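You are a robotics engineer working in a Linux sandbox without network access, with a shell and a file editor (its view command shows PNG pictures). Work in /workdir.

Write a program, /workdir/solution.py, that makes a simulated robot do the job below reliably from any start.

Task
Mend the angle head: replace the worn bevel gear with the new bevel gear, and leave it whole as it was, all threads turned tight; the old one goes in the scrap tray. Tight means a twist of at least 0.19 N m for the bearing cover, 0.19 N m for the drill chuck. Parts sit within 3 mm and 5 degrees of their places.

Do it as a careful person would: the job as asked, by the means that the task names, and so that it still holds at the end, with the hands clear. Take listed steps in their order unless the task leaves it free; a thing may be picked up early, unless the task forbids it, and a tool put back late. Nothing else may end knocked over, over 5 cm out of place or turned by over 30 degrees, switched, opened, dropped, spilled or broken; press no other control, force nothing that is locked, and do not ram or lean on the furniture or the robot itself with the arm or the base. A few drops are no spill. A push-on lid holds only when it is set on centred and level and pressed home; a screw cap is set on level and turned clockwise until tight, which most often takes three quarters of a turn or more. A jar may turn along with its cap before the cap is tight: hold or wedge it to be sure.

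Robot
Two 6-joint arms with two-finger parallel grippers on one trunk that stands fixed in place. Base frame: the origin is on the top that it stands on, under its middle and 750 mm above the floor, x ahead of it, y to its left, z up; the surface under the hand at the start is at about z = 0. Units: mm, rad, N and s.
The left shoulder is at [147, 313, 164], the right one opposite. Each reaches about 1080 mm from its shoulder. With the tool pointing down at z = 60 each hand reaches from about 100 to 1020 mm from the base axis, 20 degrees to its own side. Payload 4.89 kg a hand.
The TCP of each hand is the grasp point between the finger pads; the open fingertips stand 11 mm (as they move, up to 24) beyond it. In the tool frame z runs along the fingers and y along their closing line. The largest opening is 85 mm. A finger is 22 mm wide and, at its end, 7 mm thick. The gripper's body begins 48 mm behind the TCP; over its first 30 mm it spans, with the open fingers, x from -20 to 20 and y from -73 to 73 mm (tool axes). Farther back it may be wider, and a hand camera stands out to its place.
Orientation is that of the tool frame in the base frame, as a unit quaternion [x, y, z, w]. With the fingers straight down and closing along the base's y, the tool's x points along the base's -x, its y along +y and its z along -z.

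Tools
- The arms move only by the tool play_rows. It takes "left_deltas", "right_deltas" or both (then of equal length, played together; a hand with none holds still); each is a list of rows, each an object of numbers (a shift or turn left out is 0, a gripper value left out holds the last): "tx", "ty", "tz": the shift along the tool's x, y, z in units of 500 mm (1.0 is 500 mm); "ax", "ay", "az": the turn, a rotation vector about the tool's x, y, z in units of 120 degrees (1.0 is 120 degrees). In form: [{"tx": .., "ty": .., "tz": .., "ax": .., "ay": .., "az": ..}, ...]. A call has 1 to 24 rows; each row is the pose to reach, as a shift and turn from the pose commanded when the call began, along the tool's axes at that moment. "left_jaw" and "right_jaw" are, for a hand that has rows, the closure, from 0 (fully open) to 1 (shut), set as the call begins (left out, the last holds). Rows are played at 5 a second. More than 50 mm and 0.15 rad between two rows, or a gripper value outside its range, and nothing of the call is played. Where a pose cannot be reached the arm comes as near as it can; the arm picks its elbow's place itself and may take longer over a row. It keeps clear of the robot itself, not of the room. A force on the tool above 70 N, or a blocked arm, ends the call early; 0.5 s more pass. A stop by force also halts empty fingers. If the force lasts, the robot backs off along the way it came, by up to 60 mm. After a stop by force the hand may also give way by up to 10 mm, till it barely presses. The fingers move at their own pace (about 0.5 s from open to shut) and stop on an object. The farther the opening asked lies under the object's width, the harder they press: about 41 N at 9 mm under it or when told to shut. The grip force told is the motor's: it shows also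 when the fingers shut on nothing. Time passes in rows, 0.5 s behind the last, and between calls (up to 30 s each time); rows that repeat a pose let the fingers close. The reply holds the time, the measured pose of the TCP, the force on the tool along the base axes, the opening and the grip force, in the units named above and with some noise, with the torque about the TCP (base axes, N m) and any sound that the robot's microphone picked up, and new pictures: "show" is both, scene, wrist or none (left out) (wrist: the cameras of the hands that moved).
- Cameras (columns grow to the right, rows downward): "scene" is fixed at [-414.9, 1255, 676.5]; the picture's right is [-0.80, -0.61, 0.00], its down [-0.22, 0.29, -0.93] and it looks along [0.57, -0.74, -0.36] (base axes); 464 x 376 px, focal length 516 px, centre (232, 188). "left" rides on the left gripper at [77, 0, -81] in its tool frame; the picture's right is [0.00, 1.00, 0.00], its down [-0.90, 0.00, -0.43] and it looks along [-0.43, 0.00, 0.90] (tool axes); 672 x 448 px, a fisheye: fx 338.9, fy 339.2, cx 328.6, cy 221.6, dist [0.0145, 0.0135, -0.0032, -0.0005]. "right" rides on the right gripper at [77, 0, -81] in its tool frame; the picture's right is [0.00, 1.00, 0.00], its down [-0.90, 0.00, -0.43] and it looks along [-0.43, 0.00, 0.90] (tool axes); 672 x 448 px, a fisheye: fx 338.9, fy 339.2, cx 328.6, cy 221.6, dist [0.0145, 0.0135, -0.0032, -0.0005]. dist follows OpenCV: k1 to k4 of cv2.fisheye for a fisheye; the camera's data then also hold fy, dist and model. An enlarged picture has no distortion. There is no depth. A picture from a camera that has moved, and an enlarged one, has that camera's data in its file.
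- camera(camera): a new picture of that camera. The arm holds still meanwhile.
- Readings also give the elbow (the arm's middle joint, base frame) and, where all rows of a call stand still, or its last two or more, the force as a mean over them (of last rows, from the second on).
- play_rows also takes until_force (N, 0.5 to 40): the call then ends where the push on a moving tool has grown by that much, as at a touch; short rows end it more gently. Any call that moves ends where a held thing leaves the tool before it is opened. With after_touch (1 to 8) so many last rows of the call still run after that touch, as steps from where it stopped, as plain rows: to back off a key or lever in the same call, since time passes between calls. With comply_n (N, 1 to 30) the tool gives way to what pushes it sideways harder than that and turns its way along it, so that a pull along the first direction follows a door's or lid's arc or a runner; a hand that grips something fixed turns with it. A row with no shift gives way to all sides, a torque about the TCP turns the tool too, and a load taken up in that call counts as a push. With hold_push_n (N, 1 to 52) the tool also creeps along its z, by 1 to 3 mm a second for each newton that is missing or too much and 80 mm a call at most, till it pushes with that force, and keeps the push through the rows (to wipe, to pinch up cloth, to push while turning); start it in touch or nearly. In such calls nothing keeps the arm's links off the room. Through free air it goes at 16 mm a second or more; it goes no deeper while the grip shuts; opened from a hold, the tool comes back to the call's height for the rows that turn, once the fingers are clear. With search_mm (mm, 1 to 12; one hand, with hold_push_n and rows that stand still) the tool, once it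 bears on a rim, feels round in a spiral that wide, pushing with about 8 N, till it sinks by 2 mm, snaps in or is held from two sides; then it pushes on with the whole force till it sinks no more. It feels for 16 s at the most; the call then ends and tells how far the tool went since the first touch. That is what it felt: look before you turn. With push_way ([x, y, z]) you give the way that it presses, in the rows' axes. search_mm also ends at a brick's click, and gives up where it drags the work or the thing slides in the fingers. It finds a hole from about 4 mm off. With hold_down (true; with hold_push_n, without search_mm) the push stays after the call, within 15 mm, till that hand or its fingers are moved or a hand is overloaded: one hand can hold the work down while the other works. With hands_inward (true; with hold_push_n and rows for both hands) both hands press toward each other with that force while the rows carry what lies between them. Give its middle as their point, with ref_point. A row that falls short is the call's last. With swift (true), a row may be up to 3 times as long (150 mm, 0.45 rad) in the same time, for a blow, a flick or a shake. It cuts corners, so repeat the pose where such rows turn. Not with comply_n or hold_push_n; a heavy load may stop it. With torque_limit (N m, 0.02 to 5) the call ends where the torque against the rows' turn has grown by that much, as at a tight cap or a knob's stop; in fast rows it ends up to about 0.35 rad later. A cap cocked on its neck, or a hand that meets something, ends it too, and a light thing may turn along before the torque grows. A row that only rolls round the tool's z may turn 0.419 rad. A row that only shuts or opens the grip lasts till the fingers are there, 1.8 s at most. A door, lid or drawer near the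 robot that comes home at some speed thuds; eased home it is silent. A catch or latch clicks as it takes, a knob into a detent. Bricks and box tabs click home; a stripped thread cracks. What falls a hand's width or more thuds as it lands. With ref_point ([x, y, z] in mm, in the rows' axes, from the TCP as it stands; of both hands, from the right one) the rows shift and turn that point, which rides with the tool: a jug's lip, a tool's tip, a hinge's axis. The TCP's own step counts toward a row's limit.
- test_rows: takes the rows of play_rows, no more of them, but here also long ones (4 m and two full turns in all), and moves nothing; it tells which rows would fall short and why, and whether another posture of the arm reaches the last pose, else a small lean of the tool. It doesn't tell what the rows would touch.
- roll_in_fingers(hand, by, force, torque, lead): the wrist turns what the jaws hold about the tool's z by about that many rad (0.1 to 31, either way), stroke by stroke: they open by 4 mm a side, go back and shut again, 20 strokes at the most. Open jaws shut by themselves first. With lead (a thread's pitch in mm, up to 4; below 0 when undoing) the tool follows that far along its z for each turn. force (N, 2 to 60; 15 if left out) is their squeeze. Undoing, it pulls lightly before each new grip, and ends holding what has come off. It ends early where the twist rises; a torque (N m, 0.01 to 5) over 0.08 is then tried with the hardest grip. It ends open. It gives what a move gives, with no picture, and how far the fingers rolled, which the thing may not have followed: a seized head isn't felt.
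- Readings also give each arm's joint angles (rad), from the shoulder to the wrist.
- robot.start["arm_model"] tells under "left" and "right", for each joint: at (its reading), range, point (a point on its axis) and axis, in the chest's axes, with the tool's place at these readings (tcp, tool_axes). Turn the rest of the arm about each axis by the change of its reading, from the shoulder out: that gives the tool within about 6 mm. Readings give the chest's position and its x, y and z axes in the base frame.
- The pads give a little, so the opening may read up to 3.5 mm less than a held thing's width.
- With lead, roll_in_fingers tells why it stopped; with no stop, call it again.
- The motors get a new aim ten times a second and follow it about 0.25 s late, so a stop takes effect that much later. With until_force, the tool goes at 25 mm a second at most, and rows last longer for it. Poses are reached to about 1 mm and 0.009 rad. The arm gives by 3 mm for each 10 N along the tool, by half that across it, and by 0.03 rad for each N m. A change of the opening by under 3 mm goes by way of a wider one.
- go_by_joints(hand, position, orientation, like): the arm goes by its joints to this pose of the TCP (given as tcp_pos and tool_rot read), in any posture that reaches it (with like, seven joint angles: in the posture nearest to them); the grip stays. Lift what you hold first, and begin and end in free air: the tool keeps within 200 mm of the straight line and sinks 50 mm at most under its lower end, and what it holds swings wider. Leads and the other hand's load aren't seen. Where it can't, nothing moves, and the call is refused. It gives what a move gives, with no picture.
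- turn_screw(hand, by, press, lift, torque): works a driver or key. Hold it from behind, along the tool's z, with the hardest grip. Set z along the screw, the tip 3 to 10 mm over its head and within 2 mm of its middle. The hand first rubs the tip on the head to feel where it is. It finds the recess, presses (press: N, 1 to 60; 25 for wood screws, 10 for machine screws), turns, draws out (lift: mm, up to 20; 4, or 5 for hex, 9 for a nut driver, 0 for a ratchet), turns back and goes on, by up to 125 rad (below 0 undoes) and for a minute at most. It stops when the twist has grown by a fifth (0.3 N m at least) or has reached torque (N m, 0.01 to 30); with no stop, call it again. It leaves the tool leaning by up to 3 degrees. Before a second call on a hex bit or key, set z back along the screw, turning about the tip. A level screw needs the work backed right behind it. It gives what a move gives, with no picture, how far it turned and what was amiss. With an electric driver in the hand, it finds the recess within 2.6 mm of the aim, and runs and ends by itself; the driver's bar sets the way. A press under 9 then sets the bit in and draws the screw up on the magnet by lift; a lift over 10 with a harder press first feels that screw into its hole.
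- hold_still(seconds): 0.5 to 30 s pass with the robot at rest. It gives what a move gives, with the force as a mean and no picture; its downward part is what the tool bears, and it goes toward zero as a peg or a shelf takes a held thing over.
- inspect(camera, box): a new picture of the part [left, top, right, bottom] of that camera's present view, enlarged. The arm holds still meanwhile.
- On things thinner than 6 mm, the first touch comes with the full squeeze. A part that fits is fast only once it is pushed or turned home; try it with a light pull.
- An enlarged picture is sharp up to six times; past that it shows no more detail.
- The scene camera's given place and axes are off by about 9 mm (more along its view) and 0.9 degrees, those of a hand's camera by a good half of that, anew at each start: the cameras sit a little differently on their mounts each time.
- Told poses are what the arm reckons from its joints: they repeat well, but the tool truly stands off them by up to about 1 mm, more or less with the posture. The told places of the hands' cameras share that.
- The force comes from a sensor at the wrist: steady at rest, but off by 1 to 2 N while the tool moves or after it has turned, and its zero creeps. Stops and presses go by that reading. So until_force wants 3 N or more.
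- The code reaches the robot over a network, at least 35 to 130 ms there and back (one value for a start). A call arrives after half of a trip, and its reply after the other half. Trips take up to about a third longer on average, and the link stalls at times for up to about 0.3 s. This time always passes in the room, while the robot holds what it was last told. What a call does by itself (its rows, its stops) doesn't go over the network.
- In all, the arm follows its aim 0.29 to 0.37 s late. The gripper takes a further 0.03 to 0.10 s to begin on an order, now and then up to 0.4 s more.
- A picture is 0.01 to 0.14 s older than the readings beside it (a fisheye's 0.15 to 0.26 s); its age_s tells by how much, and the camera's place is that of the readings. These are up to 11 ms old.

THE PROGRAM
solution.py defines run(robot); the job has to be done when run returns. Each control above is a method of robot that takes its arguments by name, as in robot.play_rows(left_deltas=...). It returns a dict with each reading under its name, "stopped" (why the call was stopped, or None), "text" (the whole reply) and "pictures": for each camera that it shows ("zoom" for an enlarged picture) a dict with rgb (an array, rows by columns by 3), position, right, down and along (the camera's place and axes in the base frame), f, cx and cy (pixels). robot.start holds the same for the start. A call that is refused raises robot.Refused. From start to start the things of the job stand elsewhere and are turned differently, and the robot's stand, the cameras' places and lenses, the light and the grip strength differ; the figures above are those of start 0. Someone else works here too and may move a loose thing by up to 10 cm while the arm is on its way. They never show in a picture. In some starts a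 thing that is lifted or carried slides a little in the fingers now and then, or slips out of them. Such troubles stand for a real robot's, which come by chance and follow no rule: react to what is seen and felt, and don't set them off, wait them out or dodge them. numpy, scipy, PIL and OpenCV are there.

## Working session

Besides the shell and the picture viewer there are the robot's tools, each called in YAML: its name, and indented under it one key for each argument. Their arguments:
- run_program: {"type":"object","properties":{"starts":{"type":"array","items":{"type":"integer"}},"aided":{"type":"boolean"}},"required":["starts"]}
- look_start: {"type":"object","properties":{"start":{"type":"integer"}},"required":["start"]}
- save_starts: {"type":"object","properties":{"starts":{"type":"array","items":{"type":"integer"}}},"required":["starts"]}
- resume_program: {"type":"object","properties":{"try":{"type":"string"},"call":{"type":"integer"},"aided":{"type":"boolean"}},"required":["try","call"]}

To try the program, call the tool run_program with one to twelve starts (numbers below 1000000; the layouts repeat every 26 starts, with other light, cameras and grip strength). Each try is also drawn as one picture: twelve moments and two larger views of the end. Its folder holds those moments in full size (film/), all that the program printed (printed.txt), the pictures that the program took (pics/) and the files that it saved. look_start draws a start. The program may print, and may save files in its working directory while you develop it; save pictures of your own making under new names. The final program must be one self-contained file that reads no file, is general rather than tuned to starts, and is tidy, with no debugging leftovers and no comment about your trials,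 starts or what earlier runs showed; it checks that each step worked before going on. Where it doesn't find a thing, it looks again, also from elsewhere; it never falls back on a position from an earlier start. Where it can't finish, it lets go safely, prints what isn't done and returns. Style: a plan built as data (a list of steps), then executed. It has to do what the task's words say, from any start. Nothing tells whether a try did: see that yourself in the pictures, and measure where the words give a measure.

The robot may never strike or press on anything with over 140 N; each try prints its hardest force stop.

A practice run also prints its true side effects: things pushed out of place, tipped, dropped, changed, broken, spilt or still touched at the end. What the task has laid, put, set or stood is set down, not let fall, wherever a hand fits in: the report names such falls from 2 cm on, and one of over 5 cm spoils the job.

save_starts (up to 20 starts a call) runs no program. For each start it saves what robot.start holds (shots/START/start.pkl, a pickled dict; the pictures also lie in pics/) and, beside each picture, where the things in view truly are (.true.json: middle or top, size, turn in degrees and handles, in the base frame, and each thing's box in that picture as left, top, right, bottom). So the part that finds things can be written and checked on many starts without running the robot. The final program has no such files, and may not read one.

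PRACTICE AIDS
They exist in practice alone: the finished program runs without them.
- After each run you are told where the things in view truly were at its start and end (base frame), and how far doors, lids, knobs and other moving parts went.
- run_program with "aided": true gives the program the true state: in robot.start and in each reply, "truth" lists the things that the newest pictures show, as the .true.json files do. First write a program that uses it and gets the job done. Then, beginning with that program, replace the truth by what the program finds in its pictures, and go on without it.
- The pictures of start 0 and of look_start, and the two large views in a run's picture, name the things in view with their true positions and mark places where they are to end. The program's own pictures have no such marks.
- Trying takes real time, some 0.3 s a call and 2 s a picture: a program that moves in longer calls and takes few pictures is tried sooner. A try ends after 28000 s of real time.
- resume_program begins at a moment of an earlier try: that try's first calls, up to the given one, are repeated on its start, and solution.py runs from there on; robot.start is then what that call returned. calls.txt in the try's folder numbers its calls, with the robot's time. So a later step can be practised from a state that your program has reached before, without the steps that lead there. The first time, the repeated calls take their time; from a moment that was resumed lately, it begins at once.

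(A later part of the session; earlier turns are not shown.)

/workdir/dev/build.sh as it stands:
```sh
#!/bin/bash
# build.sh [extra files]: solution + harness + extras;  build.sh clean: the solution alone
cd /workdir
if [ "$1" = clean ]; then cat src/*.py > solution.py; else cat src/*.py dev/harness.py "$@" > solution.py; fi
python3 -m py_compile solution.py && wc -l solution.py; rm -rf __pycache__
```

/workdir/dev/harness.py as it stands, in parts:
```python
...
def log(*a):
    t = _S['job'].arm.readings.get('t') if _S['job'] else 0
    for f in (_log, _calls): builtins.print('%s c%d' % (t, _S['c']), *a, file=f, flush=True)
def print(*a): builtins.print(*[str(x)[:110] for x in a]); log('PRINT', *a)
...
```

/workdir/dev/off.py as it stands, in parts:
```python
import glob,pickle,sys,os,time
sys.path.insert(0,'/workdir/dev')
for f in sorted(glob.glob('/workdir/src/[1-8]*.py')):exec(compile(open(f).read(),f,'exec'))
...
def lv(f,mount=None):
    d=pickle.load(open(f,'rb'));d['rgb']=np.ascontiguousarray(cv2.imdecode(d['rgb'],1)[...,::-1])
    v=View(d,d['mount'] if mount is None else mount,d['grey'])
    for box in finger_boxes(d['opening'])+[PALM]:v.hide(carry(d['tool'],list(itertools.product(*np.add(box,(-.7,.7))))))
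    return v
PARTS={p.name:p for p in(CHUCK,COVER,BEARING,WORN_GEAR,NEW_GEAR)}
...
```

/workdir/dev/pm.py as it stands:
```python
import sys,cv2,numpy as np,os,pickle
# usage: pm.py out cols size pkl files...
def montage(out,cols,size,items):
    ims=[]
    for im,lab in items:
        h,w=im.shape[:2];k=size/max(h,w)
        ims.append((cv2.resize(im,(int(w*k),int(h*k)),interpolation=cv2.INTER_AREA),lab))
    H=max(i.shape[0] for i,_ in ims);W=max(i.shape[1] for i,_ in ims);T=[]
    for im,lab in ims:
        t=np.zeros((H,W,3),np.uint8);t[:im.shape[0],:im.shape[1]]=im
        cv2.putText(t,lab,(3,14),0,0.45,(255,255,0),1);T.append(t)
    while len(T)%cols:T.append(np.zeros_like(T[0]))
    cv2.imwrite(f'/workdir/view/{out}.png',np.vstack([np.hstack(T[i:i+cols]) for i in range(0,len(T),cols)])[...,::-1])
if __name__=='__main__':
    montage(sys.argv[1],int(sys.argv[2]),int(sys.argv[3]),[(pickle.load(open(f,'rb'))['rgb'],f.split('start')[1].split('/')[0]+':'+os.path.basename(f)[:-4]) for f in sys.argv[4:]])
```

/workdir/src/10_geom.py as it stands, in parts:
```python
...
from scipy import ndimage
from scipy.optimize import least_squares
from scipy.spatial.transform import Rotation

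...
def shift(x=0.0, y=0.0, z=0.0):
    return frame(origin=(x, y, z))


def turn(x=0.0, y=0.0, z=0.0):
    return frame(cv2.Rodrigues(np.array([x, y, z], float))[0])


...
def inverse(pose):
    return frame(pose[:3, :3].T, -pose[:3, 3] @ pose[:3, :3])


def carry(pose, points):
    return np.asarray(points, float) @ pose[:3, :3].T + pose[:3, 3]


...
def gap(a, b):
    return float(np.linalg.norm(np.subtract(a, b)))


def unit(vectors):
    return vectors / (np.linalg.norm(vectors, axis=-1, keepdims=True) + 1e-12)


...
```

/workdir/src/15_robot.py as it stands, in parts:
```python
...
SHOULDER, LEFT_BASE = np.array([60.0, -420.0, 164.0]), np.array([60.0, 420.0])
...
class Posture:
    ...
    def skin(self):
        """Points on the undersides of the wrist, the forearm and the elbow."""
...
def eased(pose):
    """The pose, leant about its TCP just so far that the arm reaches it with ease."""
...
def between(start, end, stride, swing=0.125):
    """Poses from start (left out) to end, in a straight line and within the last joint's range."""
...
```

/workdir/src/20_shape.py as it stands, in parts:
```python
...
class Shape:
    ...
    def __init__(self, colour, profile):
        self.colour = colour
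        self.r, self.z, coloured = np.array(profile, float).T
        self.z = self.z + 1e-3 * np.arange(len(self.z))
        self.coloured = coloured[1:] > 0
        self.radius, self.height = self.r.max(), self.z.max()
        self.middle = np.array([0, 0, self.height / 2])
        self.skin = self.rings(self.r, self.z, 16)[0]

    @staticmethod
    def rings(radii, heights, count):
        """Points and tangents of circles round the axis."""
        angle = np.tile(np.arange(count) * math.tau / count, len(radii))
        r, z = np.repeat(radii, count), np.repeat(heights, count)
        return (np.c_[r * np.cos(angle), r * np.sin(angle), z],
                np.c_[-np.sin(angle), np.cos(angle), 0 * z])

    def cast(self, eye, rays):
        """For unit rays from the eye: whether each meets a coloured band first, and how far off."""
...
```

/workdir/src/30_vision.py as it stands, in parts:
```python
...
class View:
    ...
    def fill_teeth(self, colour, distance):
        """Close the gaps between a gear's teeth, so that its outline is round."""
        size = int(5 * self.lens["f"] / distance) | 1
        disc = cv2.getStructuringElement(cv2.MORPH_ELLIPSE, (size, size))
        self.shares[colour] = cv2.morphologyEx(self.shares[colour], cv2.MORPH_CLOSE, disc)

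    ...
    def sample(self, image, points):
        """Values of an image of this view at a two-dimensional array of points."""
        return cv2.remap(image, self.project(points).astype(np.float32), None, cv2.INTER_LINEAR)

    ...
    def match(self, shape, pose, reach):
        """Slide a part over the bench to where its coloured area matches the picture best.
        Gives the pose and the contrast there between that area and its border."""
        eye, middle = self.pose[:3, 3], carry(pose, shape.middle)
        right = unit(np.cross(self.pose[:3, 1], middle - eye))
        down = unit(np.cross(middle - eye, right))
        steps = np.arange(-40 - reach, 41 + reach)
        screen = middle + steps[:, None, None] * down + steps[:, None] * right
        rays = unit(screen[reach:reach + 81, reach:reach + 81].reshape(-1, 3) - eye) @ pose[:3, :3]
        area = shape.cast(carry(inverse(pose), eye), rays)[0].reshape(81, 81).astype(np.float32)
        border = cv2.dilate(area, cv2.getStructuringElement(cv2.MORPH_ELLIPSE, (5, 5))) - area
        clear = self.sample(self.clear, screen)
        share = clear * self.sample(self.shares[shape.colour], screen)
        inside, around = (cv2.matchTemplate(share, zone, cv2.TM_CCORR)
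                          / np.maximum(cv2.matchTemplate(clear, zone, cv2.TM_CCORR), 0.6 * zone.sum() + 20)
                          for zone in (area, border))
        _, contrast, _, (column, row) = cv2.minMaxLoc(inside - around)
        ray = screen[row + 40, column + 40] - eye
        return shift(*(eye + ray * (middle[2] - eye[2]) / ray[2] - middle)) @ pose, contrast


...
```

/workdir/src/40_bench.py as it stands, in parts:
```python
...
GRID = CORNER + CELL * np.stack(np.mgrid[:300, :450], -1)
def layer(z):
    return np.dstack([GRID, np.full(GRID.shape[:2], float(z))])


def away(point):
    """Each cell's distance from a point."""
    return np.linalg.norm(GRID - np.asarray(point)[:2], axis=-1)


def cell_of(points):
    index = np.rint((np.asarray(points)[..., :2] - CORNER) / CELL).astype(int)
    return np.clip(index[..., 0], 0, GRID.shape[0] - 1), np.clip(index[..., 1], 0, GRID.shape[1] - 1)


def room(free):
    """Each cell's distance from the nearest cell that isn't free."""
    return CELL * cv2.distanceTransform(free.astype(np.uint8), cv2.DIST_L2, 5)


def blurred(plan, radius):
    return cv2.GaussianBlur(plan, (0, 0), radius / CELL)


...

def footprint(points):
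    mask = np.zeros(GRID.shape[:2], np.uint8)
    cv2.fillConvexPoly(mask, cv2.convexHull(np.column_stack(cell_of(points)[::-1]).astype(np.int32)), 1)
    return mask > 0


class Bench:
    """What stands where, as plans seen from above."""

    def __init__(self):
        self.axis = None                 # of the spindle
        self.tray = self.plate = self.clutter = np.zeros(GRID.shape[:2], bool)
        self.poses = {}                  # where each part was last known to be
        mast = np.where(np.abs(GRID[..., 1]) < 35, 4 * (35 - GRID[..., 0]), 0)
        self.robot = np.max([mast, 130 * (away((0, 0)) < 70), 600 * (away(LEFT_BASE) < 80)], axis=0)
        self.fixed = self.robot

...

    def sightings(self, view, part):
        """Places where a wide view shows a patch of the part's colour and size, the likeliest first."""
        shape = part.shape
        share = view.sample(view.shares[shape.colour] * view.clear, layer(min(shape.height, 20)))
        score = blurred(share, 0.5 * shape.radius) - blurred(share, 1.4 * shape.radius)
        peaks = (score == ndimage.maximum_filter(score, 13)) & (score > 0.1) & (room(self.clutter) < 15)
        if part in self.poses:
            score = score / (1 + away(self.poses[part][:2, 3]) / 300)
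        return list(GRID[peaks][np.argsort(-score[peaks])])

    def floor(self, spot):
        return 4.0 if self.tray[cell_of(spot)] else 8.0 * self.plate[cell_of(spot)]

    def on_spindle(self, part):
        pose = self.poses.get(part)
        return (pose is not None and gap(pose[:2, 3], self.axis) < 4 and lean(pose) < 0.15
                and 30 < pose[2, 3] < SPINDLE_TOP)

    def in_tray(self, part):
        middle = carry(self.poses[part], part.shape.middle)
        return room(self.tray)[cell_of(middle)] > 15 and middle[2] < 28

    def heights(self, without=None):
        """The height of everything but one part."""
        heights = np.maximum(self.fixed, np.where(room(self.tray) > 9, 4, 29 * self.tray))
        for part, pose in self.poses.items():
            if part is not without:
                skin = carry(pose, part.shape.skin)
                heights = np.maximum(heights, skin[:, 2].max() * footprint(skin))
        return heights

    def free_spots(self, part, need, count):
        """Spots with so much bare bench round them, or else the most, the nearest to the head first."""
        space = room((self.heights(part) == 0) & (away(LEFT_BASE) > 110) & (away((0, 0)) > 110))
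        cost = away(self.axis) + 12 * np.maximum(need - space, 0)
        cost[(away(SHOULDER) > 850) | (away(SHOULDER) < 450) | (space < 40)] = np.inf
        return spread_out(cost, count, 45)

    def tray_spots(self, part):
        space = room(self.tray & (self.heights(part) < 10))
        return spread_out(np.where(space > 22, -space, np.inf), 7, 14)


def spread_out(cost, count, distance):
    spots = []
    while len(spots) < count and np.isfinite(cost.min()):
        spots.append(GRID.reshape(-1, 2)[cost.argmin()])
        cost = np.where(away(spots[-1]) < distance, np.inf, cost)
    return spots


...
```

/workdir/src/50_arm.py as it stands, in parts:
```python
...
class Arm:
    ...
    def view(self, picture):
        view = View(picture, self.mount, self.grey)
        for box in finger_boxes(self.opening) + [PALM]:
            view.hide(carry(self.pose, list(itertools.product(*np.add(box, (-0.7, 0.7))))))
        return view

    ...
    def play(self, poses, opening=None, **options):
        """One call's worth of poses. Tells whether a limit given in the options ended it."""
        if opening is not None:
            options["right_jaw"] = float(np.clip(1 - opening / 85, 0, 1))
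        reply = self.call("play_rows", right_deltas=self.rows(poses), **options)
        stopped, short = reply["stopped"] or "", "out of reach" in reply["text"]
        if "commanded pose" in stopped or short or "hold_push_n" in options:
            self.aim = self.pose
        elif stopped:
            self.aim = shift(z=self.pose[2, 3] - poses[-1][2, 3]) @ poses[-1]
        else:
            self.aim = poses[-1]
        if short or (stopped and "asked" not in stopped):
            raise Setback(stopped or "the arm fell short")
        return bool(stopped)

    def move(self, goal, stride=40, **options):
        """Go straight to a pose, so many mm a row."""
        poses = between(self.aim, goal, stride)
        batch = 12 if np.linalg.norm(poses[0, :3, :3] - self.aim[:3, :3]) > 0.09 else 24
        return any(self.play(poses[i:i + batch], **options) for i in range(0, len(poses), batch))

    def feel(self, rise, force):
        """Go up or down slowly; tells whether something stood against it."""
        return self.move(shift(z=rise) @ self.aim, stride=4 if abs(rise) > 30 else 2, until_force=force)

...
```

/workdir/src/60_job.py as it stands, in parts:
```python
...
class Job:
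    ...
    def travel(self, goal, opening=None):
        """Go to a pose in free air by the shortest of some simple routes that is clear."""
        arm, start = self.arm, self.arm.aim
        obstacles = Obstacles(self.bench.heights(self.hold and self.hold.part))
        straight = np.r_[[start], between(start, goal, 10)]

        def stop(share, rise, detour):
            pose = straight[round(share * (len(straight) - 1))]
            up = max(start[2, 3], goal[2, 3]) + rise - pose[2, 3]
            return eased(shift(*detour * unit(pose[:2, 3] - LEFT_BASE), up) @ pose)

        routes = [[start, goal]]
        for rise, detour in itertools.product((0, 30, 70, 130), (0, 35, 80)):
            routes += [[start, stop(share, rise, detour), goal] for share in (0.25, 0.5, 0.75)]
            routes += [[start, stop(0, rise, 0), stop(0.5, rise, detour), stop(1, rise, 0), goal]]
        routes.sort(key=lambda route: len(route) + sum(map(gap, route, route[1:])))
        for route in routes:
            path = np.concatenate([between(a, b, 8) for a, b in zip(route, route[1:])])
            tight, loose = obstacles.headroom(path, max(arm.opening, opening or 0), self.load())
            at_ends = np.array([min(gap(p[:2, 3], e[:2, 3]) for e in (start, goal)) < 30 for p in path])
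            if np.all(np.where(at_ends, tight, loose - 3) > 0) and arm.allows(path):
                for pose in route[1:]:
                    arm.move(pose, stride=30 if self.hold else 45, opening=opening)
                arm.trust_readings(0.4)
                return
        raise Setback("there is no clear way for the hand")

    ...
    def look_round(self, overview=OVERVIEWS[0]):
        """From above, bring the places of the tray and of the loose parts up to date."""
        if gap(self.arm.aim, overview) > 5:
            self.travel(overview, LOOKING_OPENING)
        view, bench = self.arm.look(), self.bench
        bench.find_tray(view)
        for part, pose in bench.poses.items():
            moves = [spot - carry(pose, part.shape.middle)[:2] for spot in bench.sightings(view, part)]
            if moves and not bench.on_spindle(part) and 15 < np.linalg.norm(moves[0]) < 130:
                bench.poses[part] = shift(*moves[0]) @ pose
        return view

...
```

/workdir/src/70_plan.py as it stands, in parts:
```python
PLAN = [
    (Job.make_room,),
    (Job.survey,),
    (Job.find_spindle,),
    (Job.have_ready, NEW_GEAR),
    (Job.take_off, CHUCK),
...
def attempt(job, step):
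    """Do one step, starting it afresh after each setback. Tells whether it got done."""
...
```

```bash
cd /workdir; cat > dev/ed.py <<'E'
def sub(f,a,b):
    f='/workdir/src/'+[x for x in __import__('os').listdir('/workdir/src') if x.startswith(str(f))][0] if isinstance(f,int) else f
    s=open(f).read();assert s.count(a)==1,(f,s.count(a),a[:70]);open(f,'w').write(s.replace(a,b))
def block(f,a,z,b):
    """replace from a up to (not including) z"""
    f='/workdir/src/'+[x for x in __import__('os').listdir('/workdir/src') if x.startswith(str(f))][0] if isinstance(f,int) else f
    s=open(f).read();assert s.count(a)==1,(f,s.count(a),a[:70]);i=s.index(a);j=s.index(z,i+len(a)) if z else len(s);open(f,'w').write(s[:i]+b+s[j:])
E
cat > /tmp/e.py <<'E'
import sys; sys.path.insert(0,'/workdir/dev')
from ed import *
sub(10,"from scipy.optimize import least_squares\n","")
sub(40,"600 * (away(LEFT_BASE) < 80)","240 * (away(LEFT_BASE) < 80)")
block(40,"def footprint(points):","class Bench",'''def paint(plan, points, value):
    """Fill in the plan under a solid with these corners."""
    corners = np.column_stack(cell_of(points)[::-1]).astype(np.int32)
    return cv2.fillConvexPoly(plan, cv2.convexHull(corners), value)


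def footprint(points):
    return paint(np.zeros(GRID.shape[:2]), points, 1) > 0


''')
block(40,"    def heights(self","    def tray_spots",'''    def heights(self, without=None):
        """The height of everything but one part."""
        bands = [band for part, pose in self.poses.items() if part is not without
                 for band in carry(pose, part.shape.bands)]
        parts = np.zeros(GRID.shape[:2])
        for band in sorted(bands, key=lambda points: points[:, 2].max()):
            paint(parts, band, band[:, 2].max())
        return np.max([self.fixed, parts, np.where(room(self.tray) > 9, 4, 29 * self.tray)], axis=0)

    def free_spots(self, part, need, count):
        """Spots with so much bare bench round them, or else the most, the handiest first."""
        space = room((self.heights(part) <= 0) & (away(LEFT_BASE) > 110) & (away((0, 0)) > 110))
        cost = (away(self.axis) + 12 * np.maximum(need - space, 0)
                + 4 * np.maximum(np.abs(GRID[..., 0] - self.axis[0]) - 85, 0))
        cost[(away(SHOULDER) > 850) | (away(SHOULDER) < 400) | (space < 40)] = np.inf
        return spread_out(cost, count, 45)

''')
sub(20,"""        self.skin = self.rings(self.r, self.z, 16)[0]
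""","""        self.skin = self.rings(self.r, self.z, 16)[0]
        self.bands = np.array([self.skin[i:i + 32] for i in range(0, len(self.skin) - 16, 16)])
""")
block(40,"    def sightings(self","    def floor(",'''    def sightings(self, view, part):
        """Places where a wide view shows a patch of the part's colour and size, likeliest first."""
        shape = part.shape
        share = view.sample(view.shares[shape.colour] * view.clear, layer(min(shape.height, 20)))
        if shape.colour == "red":
            share[room(~self.tray) < 15] = 0
        score = blurred(share, 0.5 * shape.radius) - blurred(share, 1.4 * shape.radius)
        peaks = ((score == ndimage.maximum_filter(score, 13)) & (score > 0.1)
                 & (room(self.clutter) < 15))
        if part in self.poses:
            score = score / (1 + away(self.poses[part][:2, 3]) / 100)
        return list(GRID[peaks][np.argsort(-score[peaks])])

    def follow_moves(self, view):
        """Shift each loose part that a wide view shows to have gone to a place near by."""
        for part, pose in self.poses.items():
            in_sight = view.sample(view.clear, carry(pose, part.shape.bands)).min() > 0.99
            if in_sight and not self.on_spindle(part):
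                middle = carry(pose, part.shape.middle)[:2]
                spot = min(self.sightings(view, part), key=lambda s: gap(s, middle), default=middle)
                if 15 < gap(spot, middle) < 130:
                    self.poses[part] = shift(*(spot - middle)) @ pose

''')
block(60,"        for part, pose in bench.poses.items():\n            moves","        return view","        bench.follow_moves(view)\n")
block(60,"        def stop(share, rise, detour):","        routes.sort(",'''        def stop(share, rise, berth):
            """A point on the way, raised, and at least so far from the left arm's base."""
            pose = straight[round(share * (len(straight) - 1))]
            out = max(0, berth - gap(pose[:2, 3], LEFT_BASE)) * (0 < share < 1)
            up = max(start[2, 3], goal[2, 3]) + rise - pose[2, 3]
            return eased(shift(*out * unit(pose[:2, 3] - LEFT_BASE), up) @ pose)

        stops = [(0.25,), (0.5,), (0.75,), (0.25, 0.5, 0.75), (0, 0.25, 0.5, 0.75, 1)]
        routes = [[start, goal]] + [
            [start, *(stop(share, rise, berth) for share in shares), goal]
            for shares, rise, berth in itertools.product(stops, (0, 30, 70, 130), (0, 185, 230))]
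''')
sub(60,"""                for pose in route[1:]:
                    arm.move(pose, stride=30 if self.hold else 45, opening=opening)
""","""                arm.move(*route[1:], stride=30 if self.hold else 45, opening=opening)
""")
block(50,"    def move(self","    def feel(",'''    def move(self, *goals, stride=40, **options):
        """Go straight to one pose after the other, so many mm a row."""
        poses = np.concatenate([between(a, b, stride) for a, b in zip((self.aim, *goals), goals)])
        batch = 12 if max(gap(pose[:3, :3], self.aim[:3, :3]) for pose in poses) > 1.9 else 24
        return any(self.play(poses[i:i + batch], **options) for i in range(0, len(poses), batch))

''')
sub(50,"""        if short or (stopped and "asked" not in stopped):""","""        if short or (stopped and "asked" not in stopped and "search_mm" not in options):""")
E
python3 /tmp/e.py; cat > /tmp/a.py <<'E'
import sys,re; sys.path.insert(0,'/workdir/dev')
from off import *
import off
src=open('src/30_vision.py').read()
# contrast statistics of logged fits
def io(v,shape,pose):
    eye, middle = v.pose[:3, 3], carry(pose, shape.middle)
    right = unit(np.cross(v.pose[:3, 1], middle - eye));down = unit(np.cross(middle - eye, right));steps = np.arange(-40, 41)
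    screen = middle + steps[:, None, None] * down + steps[:, None] * right
    rays = unit(screen.reshape(-1, 3) - eye) @ pose[:3, :3]
    area = shape.cast(carry(inverse(pose), eye), rays)[0].reshape(81, 81).astype(np.float32)
    border = cv2.dilate(area, cv2.getStructuringElement(cv2.MORPH_ELLIPSE, (5, 5))) - area
    clear = v.sample(v.clear, screen);share = clear * v.sample(v.shares[shape.colour], screen)
    return [(share*z).sum()/max((clear*z).sum(),.6*z.sum()+20) for z in(area,border)]+[area.sum()]
R={}
for d in sorted(glob.glob('runs/01[34]_*')):
    for l in open(d+'/log.txt'):
        m=re.search(r'(measure|inhand) v(\d+) (\D+?) (far )?\s*(True |False )?(fit |loc )?(\d\.\d\d) .*?\[([^\[]*)\] ln(\d+) hd(-?\d+)',l)
        if not m:continue
        p=PARTS[m[3].strip()];v=lv(f'{d}/v{int(m[2]):03d}.pkl');c=np.array(m[8].split(),float)
        T=shift(*c)@turn(z=math.radians(int(m[10])))@turn(y=math.radians(int(m[9])))@shift(*-p.shape.middle)
        if 'gear' in p.name:v.fill_teeth(p.shape.colour,gap(c,v.pose[:3,3]))
        R.setdefault(p.name,[]).append('%s%s:%.2f/%.2f'%(m[1][0]+('f' if m[4] else '')+('!' if int(m[9])>10 else ''),m[7],*io(v,p.shape,T)[:2]))
for k,x in R.items():print(k,' '.join(sorted(x)))
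E
python3 /tmp/a.py
```

```text
new bevel gear i0.92:0.97/0.23 i0.96:0.97/0.34 i0.99:0.97/0.32 i0.99:0.98/0.31 m0.95:0.90/0.19 m0.96:0.95/0.10 m0.99:0.88/0.14 m0.99:0.90/0.16 m0.99:0.97/0.20 m1.00:0.87/0.19 m1.00:0.91/0.18 m1.00:0.96/0.19 m1.00:0.97/0.20 mf0.00:0.00/0.00 mf0.00:0.00/0.00 mf0.00:0.00/0.00 mf0.00:0.00/0.00 mf0.00:0.00/0.00 mf0.00:0.00/0.00 mf0.92:0.96/0.12 mf0.95:0.96/0.08 mf0.95:0.96/0.08 mf0.95:0.96/0.13 mf0.98:0.97/0.21 mf1.00:0.95/0.18 mf1.00:0.95/0.18 mf1.00:0.97/0.21 mf1.00:0.97/0.21 mf1.00:0.97/0.21 mf1.00:0.97/0.21 mf1.00:0.97/0.22 mf1.00:0.98/0.22
drill chuck i0.89:0.82/0.20 i0.91:0.91/0.25 i0.92:0.83/0.21 i0.94:0.94/0.25 i0.95:0.89/0.27 i0.96:0.95/0.20 m0.92:0.86/0.10 m0.93:0.81/0.16 m0.95:0.91/0.18 m0.96:0.81/0.08 m0.98:0.79/0.05 m0.99:0.78/0.05 m0.99:0.81/0.07 m0.99:0.83/0.03 m0.99:0.86/0.07 m0.99:0.88/0.07 m0.99:0.90/0.07 m0.99:0.95/0.12 m1.00:0.89/0.12 mf!0.48:0.62/0.15 mf0.82:0.92/0.13 mf0.89:0.89/0.28 mf0.93:0.85/0.11 mf0.98:0.93/0.14 mf0.99:0.91/0.05 mf1.00:0.93/0.16
bearing cover i0.95:0.74/0.09 i0.98:0.77/0.10 i0.98:0.87/0.11 i0.99:0.90/0.14 i1.00:0.69/0.10 m0.92:0.84/0.07 m0.95:0.87/0.09 m0.96:0.88/0.15 m0.97:0.84/0.13 m0.97:0.88/0.15 m0.97:0.91/0.14 m0.97:0.91/0.19 m0.98:0.88/0.16 m0.99:0.77/0.10 m0.99:0.83/0.12 m1.00:0.89/0.15 mf0.86:0.74/0.16 mf0.88:0.91/0.19 mf0.89:0.89/0.19 mf0.96:0.93/0.16 mf0.97:0.86/0.11
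ball bearing i1.00:0.96/0.02 i1.00:0.98/0.02 i1.00:0.98/0.04 i1.00:1.00/0.04 m1.00:0.77/0.02 m1.00:0.79/0.01 m1.00:0.80/0.04 m1.00:0.81/0.03 m1.00:0.82/0.03 m1.00:0.98/0.03 m1.00:0.99/0.04 m1.00:0.99/0.05 m1.00:0.99/0.06 mf!0.36:0.87/0.60 mf!0.52:0.94/0.73 mf!0.74:0.95/0.69 mf!0.75:0.98/0.67 mf!0.76:0.97/0.67 mf!0.78:0.98/0.66 mf!0.79:0.95/0.68 mf!0.83:0.97/0.68 mf1.00:0.79/0.01 mf1.00:0.79/0.01 mf1.00:0.80/0.02 mf1.00:0.80/0.03 mf1.00:0.99/0.07 mf1.00:0.99/0.07
worn bevel gear i0.83:0.95/0.18 i0.85:0.94/0.13 i0.87:0.96/0.19 i0.88:0.95/0.20 m0.76:0.85/0.12 m0.79:0.86/0.09 m0.80:0.84/0.11 m0.84:0.90/0.18 m0.87:0.91/0.13 m0.88:0.87/0.13 m0.88:0.92/0.18 m0.93:0.92/0.12 mf0.75:0.84/0.22 mf0.76:0.84/0.10 mf0.81:0.85/0.08 mf0.84:0.87/0.09 mf0.87:0.87/0.08
```

```bash
cd /workdir; cat > /tmp/e.py <<'E'
import sys; sys.path.insert(0,'/workdir/dev')
from ed import *
sub(30,"cv2.minMaxLoc(inside - around)","cv2.minMaxLoc(inside - 1.5 * around)")
E
python3 /tmp/e.py; cat dev/x_short.py dev/x_few.py; cat > dev/x_short.py <<'E'
ATTEMPTS = 2
def run(robot):
    job = Job(robot)
    for step in PLAN[:4] + PLAN[-1:]:
        attempt(job, step)
E
dev/build.sh dev/x_short.py
```

```text
PLAN[:] = PLAN[:4]+PLAN[-1:]; ATTEMPTS=2
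ATTEMPTS=3
1487 solution.py
```

run_program:
  starts: [260,261,262,263,264,266,267,268,269,270,271,274]
  aided: true

```text
start 260: the program ran to its end; ended at 34 s after 31 calls; force stops 0; side effects: none; picture: runs/015_start260/film.png
truly, at the start (base frame, mm): new bevel gear middle [216.0, 325.0, 12.0], turned 1.0 degrees; bearing cover middle [222.0, 460.0, 66.0], turned -90.0 degrees; drill chuck middle [222.0, 460.0, 116.0], turned -90.0 degrees; head scrap top [222.0, 70.0, 4.0], turned -92.0 degrees; leaflet middle [465.0, 379.0, 133.0], turned -94.0 degrees
truly, at the end (base frame, mm): new bevel gear middle [216.0, 325.0, 12.0], turned 1.0 degrees; bearing cover middle [222.0, 460.0, 66.0], turned -90.0 degrees; drill chuck middle [222.0, 460.0, 116.0], turned -90.0 degrees; head scrap top [222.0, 70.0, 4.0], turned -92.0 degrees; leaflet middle [465.0, 379.0, 133.0], turned -94.0 degrees; scrap tray middle [222.0, 70.0, 14.0], turned -92.0 degrees

start 261: the program ran to its end; ended at 34 s after 29 calls; force stops 0; side effects: none; picture: runs/015_start261/film.png
truly, at the start (base frame, mm): new bevel gear middle [235.0, 197.0, 12.0], turned -127.0 degrees; bearing cover middle [222.0, 360.0, 66.0], turned -90.0 degrees; drill chuck middle [222.0, 360.0, 116.0], turned -90.0 degrees; head scrap top [222.0, -30.0, 4.0], turned -92.0 degrees; scrap tray middle [222.0, -30.0, 14.0], turned -92.0 degrees
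truly, at the end (base frame, mm): new bevel gear middle [235.0, 197.0, 12.0], turned -127.0 degrees; bearing cover middle [222.0, 360.0, 66.0], turned -90.0 degrees; drill chuck middle [222.0, 360.0, 116.0], turned -90.0 degrees; head scrap top [222.0, -30.0, 4.0], turned -92.0 degrees; scrap tray middle [222.0, -30.0, 14.0], turned -92.0 degrees; leaflet middle [469.0, 468.0, 133.0], turned -74.0 degrees

start 262: the program ran to its end; ended at 36 s after 31 calls; force stops 0; side effects: none; picture: runs/015_start262/film.png
truly, at the start (base frame, mm): new bevel gear middle [264.0, 291.0, 12.0], turned 176.0 degrees; bearing cover middle [222.0, 460.0, 66.0], turned -90.0 degrees; drill chuck middle [222.0, 460.0, 116.0], turned -90.0 degrees; head scrap top [144.0, 135.0, 4.0], turned -98.0 degrees; leaflet middle [536.0, 453.0, 133.0], turned -84.0 degrees
truly, at the end (base frame, mm): new bevel gear middle [264.0, 291.0, 12.0], turned 176.0 degrees; bearing cover middle [222.0, 460.0, 66.0], turned -90.0 degrees; drill chuck middle [222.0, 460.0, 116.0], turned -90.0 degrees; head scrap top [144.0, 135.0, 4.0], turned -98.0 degrees; scrap tray middle [144.0, 135.0, 14.0], turned -98.0 degrees

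start 263: the program ran to its end; ended at 35 s after 31 calls; force stops 0; side effects: none; picture: runs/015_start263/film.png
truly, at the start (base frame, mm): new bevel gear middle [213.0, 279.0, 12.0], turned 134.0 degrees; bearing cover middle [222.0, 460.0, 66.0], turned -90.0 degrees; drill chuck middle [222.0, 460.0, 116.0], turned -90.0 degrees; head scrap top [222.0, 70.0, 4.0], turned -92.0 degrees; leaflet middle [524.0, 580.0, 133.0], turned -77.0 degrees; scrap tray middle [222.0, 70.0, 14.0], turned -92.0 degrees
truly, at the end (base frame, mm): new bevel gear middle [213.0, 279.0, 12.0], turned 134.0 degrees; bearing cover middle [222.0, 460.0, 66.0], turned -90.0 degrees; drill chuck middle [222.0, 460.0, 116.0], turned -90.0 degrees; head scrap top [222.0, 70.0, 4.0], turned -92.0 degrees; scrap tray middle [222.0, 70.0, 14.0], turned -92.0 degrees

start 264: the program ran to its end; ended at 33 s after 29 calls; force stops 0; side effects: none; picture: runs/015_start264/film.png
truly, at the start (base frame, mm): new bevel gear middle [239.0, 190.0, 12.0], turned 90.0 degrees; bearing cover middle [222.0, 460.0, 66.0], turned -90.0 degrees; drill chuck middle [222.0, 460.0, 116.0], turned -90.0 degrees; head scrap top [111.0, 259.0, 4.0], turned 93.0 degrees
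truly, at the end (base frame, mm): new bevel gear middle [239.0, 190.0, 12.0], turned 90.0 degrees; bearing cover middle [222.0, 460.0, 66.0], turned -90.0 degrees; drill chuck middle [222.0, 460.0, 116.0], turned -90.0 degrees; head scrap top [111.0, 259.0, 4.0], turned 93.0 degrees; leaflet middle [533.0, 379.0, 133.0], turned -104.0 degrees; scrap tray middle [111.0, 259.0, 14.0], turned 93.0 degrees

start 266: the program ran to its end; ended at 37 s after 31 calls; force stops 0; side effects: none; picture: runs/015_start266/film.png
truly, at the start (base frame, mm): new bevel gear middle [156.0, 180.0, 12.0], turned 46.0 degrees; bearing cover middle [222.0, 460.0, 66.0], turned -90.0 degrees; drill chuck middle [222.0, 460.0, 116.0], turned -90.0 degrees; head scrap top [288.0, 289.0, 4.0], turned -173.0 degrees; leaflet middle [547.0, 419.0, 133.0], turned -105.0 degrees
truly, at the end (base frame, mm): new bevel gear middle [156.0, 180.0, 12.0], turned 46.0 degrees; bearing cover middle [222.0, 460.0, 66.0], turned -90.0 degrees; drill chuck middle [222.0, 460.0, 116.0], turned -90.0 degrees; head scrap top [288.0, 289.0, 4.0], turned -173.0 degrees; scrap tray middle [288.0, 289.0, 14.0], turned -173.0 degrees

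start 267: the program ran to its end; ended at 33 s after 29 calls; force stops 0; side effects: none; picture: runs/015_start267/film.png
truly, at the start (base frame, mm): new bevel gear middle [221.0, 196.0, 12.0], turned 66.0 degrees; bearing cover middle [222.0, 360.0, 66.0], turned -90.0 degrees; drill chuck middle [222.0, 360.0, 116.0], turned -90.0 degrees; head scrap top [222.0, -30.0, 4.0], turned -92.0 degrees
truly, at the end (base frame, mm): new bevel gear middle [221.0, 196.0, 12.0], turned 66.0 degrees; bearing cover middle [222.0, 360.0, 66.0], turned -90.0 degrees; drill chuck middle [222.0, 360.0, 116.0], turned -90.0 degrees; head scrap top [222.0, -30.0, 4.0], turned -92.0 degrees; leaflet middle [535.0, 394.0, 133.0], turned -108.0 degrees; scrap tray middle [222.0, -30.0, 14.0], turned -92.0 degrees

start 268: the program ran to its end; ended at 34 s after 29 calls; force stops 0; side effects: none; picture: runs/015_start268/film.png
truly, at the start (base frame, mm): new bevel gear middle [207.0, 136.0, 12.0], turned -110.0 degrees; bearing cover middle [222.0, 460.0, 66.0], turned -90.0 degrees; drill chuck middle [222.0, 460.0, 116.0], turned -90.0 degrees; head scrap top [262.0, 315.0, 4.0], turned 59.0 degrees
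truly, at the end (base frame, mm): new bevel gear middle [207.0, 136.0, 12.0], turned -110.0 degrees; bearing cover middle [222.0, 460.0, 66.0], turned -90.0 degrees; drill chuck middle [222.0, 460.0, 116.0], turned -90.0 degrees; head scrap top [262.0, 315.0, 4.0], turned 59.0 degrees; scrap tray middle [262.0, 315.0, 14.0], turned 59.0 degrees; leaflet middle [546.0, 377.0, 133.0], turned -76.0 degrees

start 269: the program ran to its end; ended at 36 s after 31 calls; force stops 0; side effects: none; picture: runs/015_start269/film.png
truly, at the start (base frame, mm): new bevel gear middle [259.0, 362.0, 12.0], turned 55.0 degrees; bearing cover middle [222.0, 460.0, 66.0], turned -90.0 degrees; drill chuck middle [222.0, 460.0, 116.0], turned -90.0 degrees; head scrap top [278.0, 240.0, 4.0], turned -11.0 degrees; leaflet middle [514.0, 499.0, 133.0], turned -80.0 degrees; scrap tray middle [278.0, 240.0, 14.0], turned -11.0 degrees
truly, at the end (base frame, mm): new bevel gear middle [259.0, 362.0, 12.0], turned 55.0 degrees; bearing cover middle [222.0, 460.0, 66.0], turned -90.0 degrees; drill chuck middle [222.0, 460.0, 116.0], turned -90.0 degrees; head scrap top [278.0, 240.0, 4.0], turned -11.0 degrees; scrap tray middle [278.0, 240.0, 14.0], turned -11.0 degrees

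start 270: the program ran to its end; ended at 34 s after 31 calls; force stops 0; side effects: none; picture: runs/015_start270/film.png
truly, at the start (base frame, mm): new bevel gear middle [192.0, 204.0, 12.0], turned -12.0 degrees; bearing cover middle [222.0, 360.0, 66.0], turned -90.0 degrees; drill chuck middle [222.0, 360.0, 116.0], turned -90.0 degrees; head scrap top [222.0, -30.0, 4.0], turned -92.0 degrees; leaflet middle [507.0, 429.0, 133.0], turned -82.0 degrees; scrap tray middle [222.0, -30.0, 14.0], turned -92.0 degrees
truly, at the end (base frame, mm): new bevel gear middle [192.0, 204.0, 12.0], turned -12.0 degrees; bearing cover middle [222.0, 360.0, 66.0], turned -90.0 degrees; drill chuck middle [222.0, 360.0, 116.0], turned -90.0 degrees; head scrap top [222.0, -30.0, 4.0], turned -92.0 degrees; scrap tray middle [222.0, -30.0, 14.0], turned -92.0 degrees; leaflet middle [507.0, 429.0, 133.0], turned -82.0 degrees

start 271: the program ran to its end; ended at 35 s after 31 calls; force stops 0; side effects: none; picture: runs/015_start271/film.png
truly, at the start (base frame, mm): new bevel gear middle [360.0, 312.0, 12.0], turned -177.0 degrees; bearing cover middle [222.0, 460.0, 66.0], turned -90.0 degrees; drill chuck middle [222.0, 460.0, 116.0], turned -90.0 degrees; head scrap top [166.0, 102.0, 4.0], turned -90.0 degrees; leaflet middle [509.0, 428.0, 133.0], turned -93.0 degrees
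truly, at the end (base frame, mm): new bevel gear middle [360.0, 312.0, 12.0], turned -177.0 degrees; bearing cover middle [222.0, 460.0, 66.0], turned -90.0 degrees; drill chuck middle [222.0, 460.0, 116.0], turned -90.0 degrees; head scrap top [166.0, 102.0, 4.0], turned -90.0 degrees; scrap tray middle [166.0, 102.0, 14.0], turned -90.0 degrees; leaflet middle [509.0, 428.0, 133.0], turned -93.0 degrees

start 274: the program ran to its end; ended at 37 s after 31 calls; force stops 0; side effects: none; picture: runs/015_start274/film.png
truly, at the start (base frame, mm): new bevel gear middle [203.0, 316.0, 12.0], turned -1.0 degrees; bearing cover middle [222.0, 510.0, 66.0], turned -90.0 degrees; drill chuck middle [222.0, 510.0, 116.0], turned -90.0 degrees; head scrap top [286.0, 216.0, 4.0], turned 8.0 degrees; leaflet middle [470.0, 629.0, 133.0], turned -94.0 degrees
truly, at the end (base frame, mm): new bevel gear middle [203.0, 316.0, 12.0], turned -1.0 degrees; bearing cover middle [222.0, 510.0, 66.0], turned -90.0 degrees; drill chuck middle [222.0, 510.0, 116.0], turned -90.0 degrees; head scrap top [286.0, 216.0, 4.0], turned 8.0 degrees; scrap tray middle [286.0, 216.0, 14.0], turned 8.0 degrees
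```

run_program:
  starts: [272,273,276,277,278,279,280,282,284,285]
  aided: true

```text
start 272: the program ran to its end; ended at 36 s after 31 calls; force stops 0; side effects: none; picture: runs/016_start272/film.png
truly, at the start (base frame, mm): new bevel gear middle [261.0, 250.0, 12.0], turned 3.0 degrees; bearing cover middle [222.0, 460.0, 66.0], turned -90.0 degrees; drill chuck middle [222.0, 460.0, 116.0], turned -90.0 degrees; leaflet middle [480.0, 494.0, 133.0], turned -80.0 degrees
truly, at the end (base frame, mm): new bevel gear middle [261.0, 250.0, 12.0], turned 3.0 degrees; bearing cover middle [222.0, 460.0, 66.0], turned -90.0 degrees; drill chuck middle [222.0, 460.0, 116.0], turned -90.0 degrees; head scrap top [100.0, 202.0, 4.0], turned 21.0 degrees; scrap tray middle [100.0, 202.0, 14.0], turned 21.0 degrees

start 273: the program ran to its end; ended at 35 s after 31 calls; force stops 0; side effects: none; picture: runs/016_start273/film.png
truly, at the start (base frame, mm): new bevel gear middle [197.0, 89.0, 12.0], turned 121.0 degrees; bearing cover middle [222.0, 360.0, 66.0], turned -90.0 degrees; drill chuck middle [222.0, 360.0, 116.0], turned -90.0 degrees; head scrap top [130.0, 244.0, 4.0], turned -89.0 degrees; leaflet middle [546.0, 372.0, 133.0], turned -98.0 degrees; scrap tray middle [130.0, 244.0, 14.0], turned -89.0 degrees
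truly, at the end (base frame, mm): new bevel gear middle [197.0, 89.0, 12.0], turned 121.0 degrees; bearing cover middle [222.0, 360.0, 66.0], turned -90.0 degrees; drill chuck middle [222.0, 360.0, 116.0], turned -90.0 degrees; head scrap top [130.0, 244.0, 4.0], turned -89.0 degrees; scrap tray middle [130.0, 244.0, 14.0], turned -89.0 degrees; leaflet middle [546.0, 372.0, 133.0], turned -98.0 degrees

start 276: the program ran to its end; ended at 36 s after 31 calls; force stops 0; side effects: none; picture: runs/016_start276/film.png
truly, at the start (base frame, mm): new bevel gear middle [288.0, 339.0, 12.0], turned 74.0 degrees; bearing cover middle [222.0, 460.0, 66.0], turned -90.0 degrees; drill chuck middle [222.0, 460.0, 116.0], turned -90.0 degrees; head scrap top [242.0, 195.0, 4.0], turned -58.0 degrees; leaflet middle [511.0, 515.0, 133.0], turned -76.0 degrees; scrap tray middle [242.0, 195.0, 14.0], turned -58.0 degrees
truly, at the end (base frame, mm): new bevel gear middle [288.0, 339.0, 12.0], turned 74.0 degrees; bearing cover middle [222.0, 460.0, 66.0], turned -90.0 degrees; drill chuck middle [222.0, 460.0, 116.0], turned -90.0 degrees; head scrap top [242.0, 195.0, 4.0], turned -58.0 degrees; scrap tray middle [242.0, 195.0, 14.0], turned -58.0 degrees

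start 277: the program ran to its end; ended at 33 s after 29 calls; force stops 0; side effects: none; picture: runs/016_start277/film.png
truly, at the start (base frame, mm): new bevel gear middle [194.0, 355.0, 12.0], turned -1.0 degrees; bearing cover middle [222.0, 460.0, 66.0], turned -90.0 degrees; drill chuck middle [222.0, 460.0, 116.0], turned -90.0 degrees; head scrap top [199.0, 159.0, 4.0], turned -49.0 degrees; leaflet middle [506.0, 360.0, 133.0], turned -109.0 degrees
truly, at the end (base frame, mm): new bevel gear middle [194.0, 355.0, 12.0], turned -1.0 degrees; bearing cover middle [222.0, 460.0, 66.0], turned -90.0 degrees; drill chuck middle [222.0, 460.0, 116.0], turned -90.0 degrees; head scrap top [199.0, 159.0, 4.0], turned -49.0 degrees; scrap tray middle [199.0, 159.0, 14.0], turned -49.0 degrees; leaflet middle [506.0, 360.0, 133.0], turned -109.0 degrees

start 278: the program ran to its end; ended at 35 s after 31 calls; force stops 0; side effects: none; picture: runs/016_start278/film.png
truly, at the start (base frame, mm): new bevel gear middle [184.0, 284.0, 12.0], turned 171.0 degrees; bearing cover middle [222.0, 460.0, 66.0], turned -90.0 degrees; drill chuck middle [222.0, 460.0, 116.0], turned -90.0 degrees; head scrap top [245.0, 164.0, 4.0], turned -149.0 degrees; leaflet middle [540.0, 424.0, 133.0], turned -102.0 degrees; scrap tray middle [245.0, 164.0, 14.0], turned -149.0 degrees
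truly, at the end (base frame, mm): new bevel gear middle [184.0, 284.0, 12.0], turned 171.0 degrees; bearing cover middle [222.0, 460.0, 66.0], turned -90.0 degrees; drill chuck middle [222.0, 460.0, 116.0], turned -90.0 degrees; head scrap top [245.0, 164.0, 4.0], turned -149.0 degrees; scrap tray middle [245.0, 164.0, 14.0], turned -149.0 degrees

start 279: the program ran to its end; ended at 36 s after 31 calls; force stops 0; side effects: none; picture: runs/016_start279/film.png
truly, at the start (base frame, mm): new bevel gear middle [268.0, 207.0, 12.0], turned -140.0 degrees; bearing cover middle [222.0, 360.0, 66.0], turned -90.0 degrees; drill chuck middle [222.0, 360.0, 116.0], turned -90.0 degrees; head scrap top [154.0, 112.0, 4.0], turned -73.0 degrees; leaflet middle [478.0, 467.0, 133.0], turned -74.0 degrees
truly, at the end (base frame, mm): new bevel gear middle [268.0, 207.0, 12.0], turned -140.0 degrees; bearing cover middle [222.0, 360.0, 66.0], turned -90.0 degrees; drill chuck middle [222.0, 360.0, 116.0], turned -90.0 degrees; head scrap top [154.0, 112.0, 4.0], turned -73.0 degrees; scrap tray middle [154.0, 112.0, 14.0], turned -73.0 degrees; leaflet middle [478.0, 467.0, 133.0], turned -74.0 degrees

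start 280: the program ran to its end; ended at 37 s after 31 calls; force stops 0; side effects: none; picture: runs/016_start280/film.png
truly, at the start (base frame, mm): new bevel gear middle [213.0, 41.0, 12.0], turned 115.0 degrees; bearing cover middle [222.0, 360.0, 66.0], turned -90.0 degrees; drill chuck middle [222.0, 360.0, 116.0], turned -90.0 degrees; head scrap top [204.0, 192.0, 4.0], turned 89.0 degrees; leaflet middle [503.0, 385.0, 133.0], turned -101.0 degrees
truly, at the end (base frame, mm): new bevel gear middle [213.0, 41.0, 12.0], turned 115.0 degrees; bearing cover middle [222.0, 360.0, 66.0], turned -90.0 degrees; drill chuck middle [222.0, 360.0, 116.0], turned -90.0 degrees; head scrap top [204.0, 192.0, 4.0], turned 89.0 degrees; scrap tray middle [204.0, 192.0, 14.0], turned 89.0 degrees; leaflet middle [503.0, 385.0, 133.0], turned -101.0 degrees

start 282: the program ran to its end; ended at 36 s after 31 calls; force stops 0; side effects: none; picture: runs/016_start282/film.png
truly, at the start (base frame, mm): new bevel gear middle [132.0, 12.0, 12.0], turned 164.0 degrees; bearing cover middle [222.0, 360.0, 66.0], turned -90.0 degrees; drill chuck middle [222.0, 360.0, 116.0], turned -90.0 degrees; head scrap top [189.0, 184.0, 4.0], turned 6.0 degrees; leaflet middle [497.0, 411.0, 133.0], turned -93.0 degrees
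truly, at the end (base frame, mm): new bevel gear middle [132.0, 12.0, 12.0], turned 164.0 degrees; bearing cover middle [222.0, 360.0, 66.0], turned -90.0 degrees; drill chuck middle [222.0, 360.0, 116.0], turned -90.0 degrees; head scrap top [189.0, 184.0, 4.0], turned 6.0 degrees; scrap tray middle [189.0, 184.0, 14.0], turned 6.0 degrees; leaflet middle [497.0, 411.0, 133.0], turned -93.0 degrees

start 284: the program ran to its end; ended at 36 s after 31 calls; force stops 0; side effects: none; picture: runs/016_start284/film.png
truly, at the start (base frame, mm): new bevel gear middle [154.0, 241.0, 12.0], turned -13.0 degrees; bearing cover middle [222.0, 360.0, 66.0], turned -90.0 degrees; drill chuck middle [222.0, 360.0, 116.0], turned -90.0 degrees; head scrap top [120.0, 116.0, 4.0], turned -170.0 degrees; leaflet middle [530.0, 407.0, 133.0], turned -99.0 degrees
truly, at the end (base frame, mm): new bevel gear middle [154.0, 241.0, 12.0], turned -13.0 degrees; bearing cover middle [222.0, 360.0, 66.0], turned -90.0 degrees; drill chuck middle [222.0, 360.0, 116.0], turned -90.0 degrees; head scrap top [120.0, 116.0, 4.0], turned -170.0 degrees; scrap tray middle [120.0, 116.0, 14.0], turned -170.0 degrees; leaflet middle [530.0, 407.0, 133.0], turned -99.0 degrees

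start 285: the program ran to its end; ended at 37 s after 31 calls; force stops 0; side effects: none; picture: runs/016_start285/film.png
truly, at the start (base frame, mm): new bevel gear middle [287.0, 290.0, 12.0], turned -150.0 degrees; bearing cover middle [222.0, 460.0, 66.0], turned -90.0 degrees; drill chuck middle [222.0, 460.0, 116.0], turned -90.0 degrees; head scrap top [222.0, 70.0, 4.0], turned -92.0 degrees; leaflet middle [535.0, 374.0, 133.0], turned -100.0 degrees; scrap tray middle [222.0, 70.0, 14.0], turned -92.0 degrees
truly, at the end (base frame, mm): new bevel gear middle [287.0, 290.0, 12.0], turned -150.0 degrees; bearing cover middle [222.0, 460.0, 66.0], turned -90.0 degrees; drill chuck middle [222.0, 460.0, 116.0], turned -90.0 degrees; head scrap top [222.0, 70.0, 4.0], turned -92.0 degrees; scrap tray middle [222.0, 70.0, 14.0], turned -92.0 degrees; leaflet middle [535.0, 374.0, 133.0], turned -100.0 degrees
```

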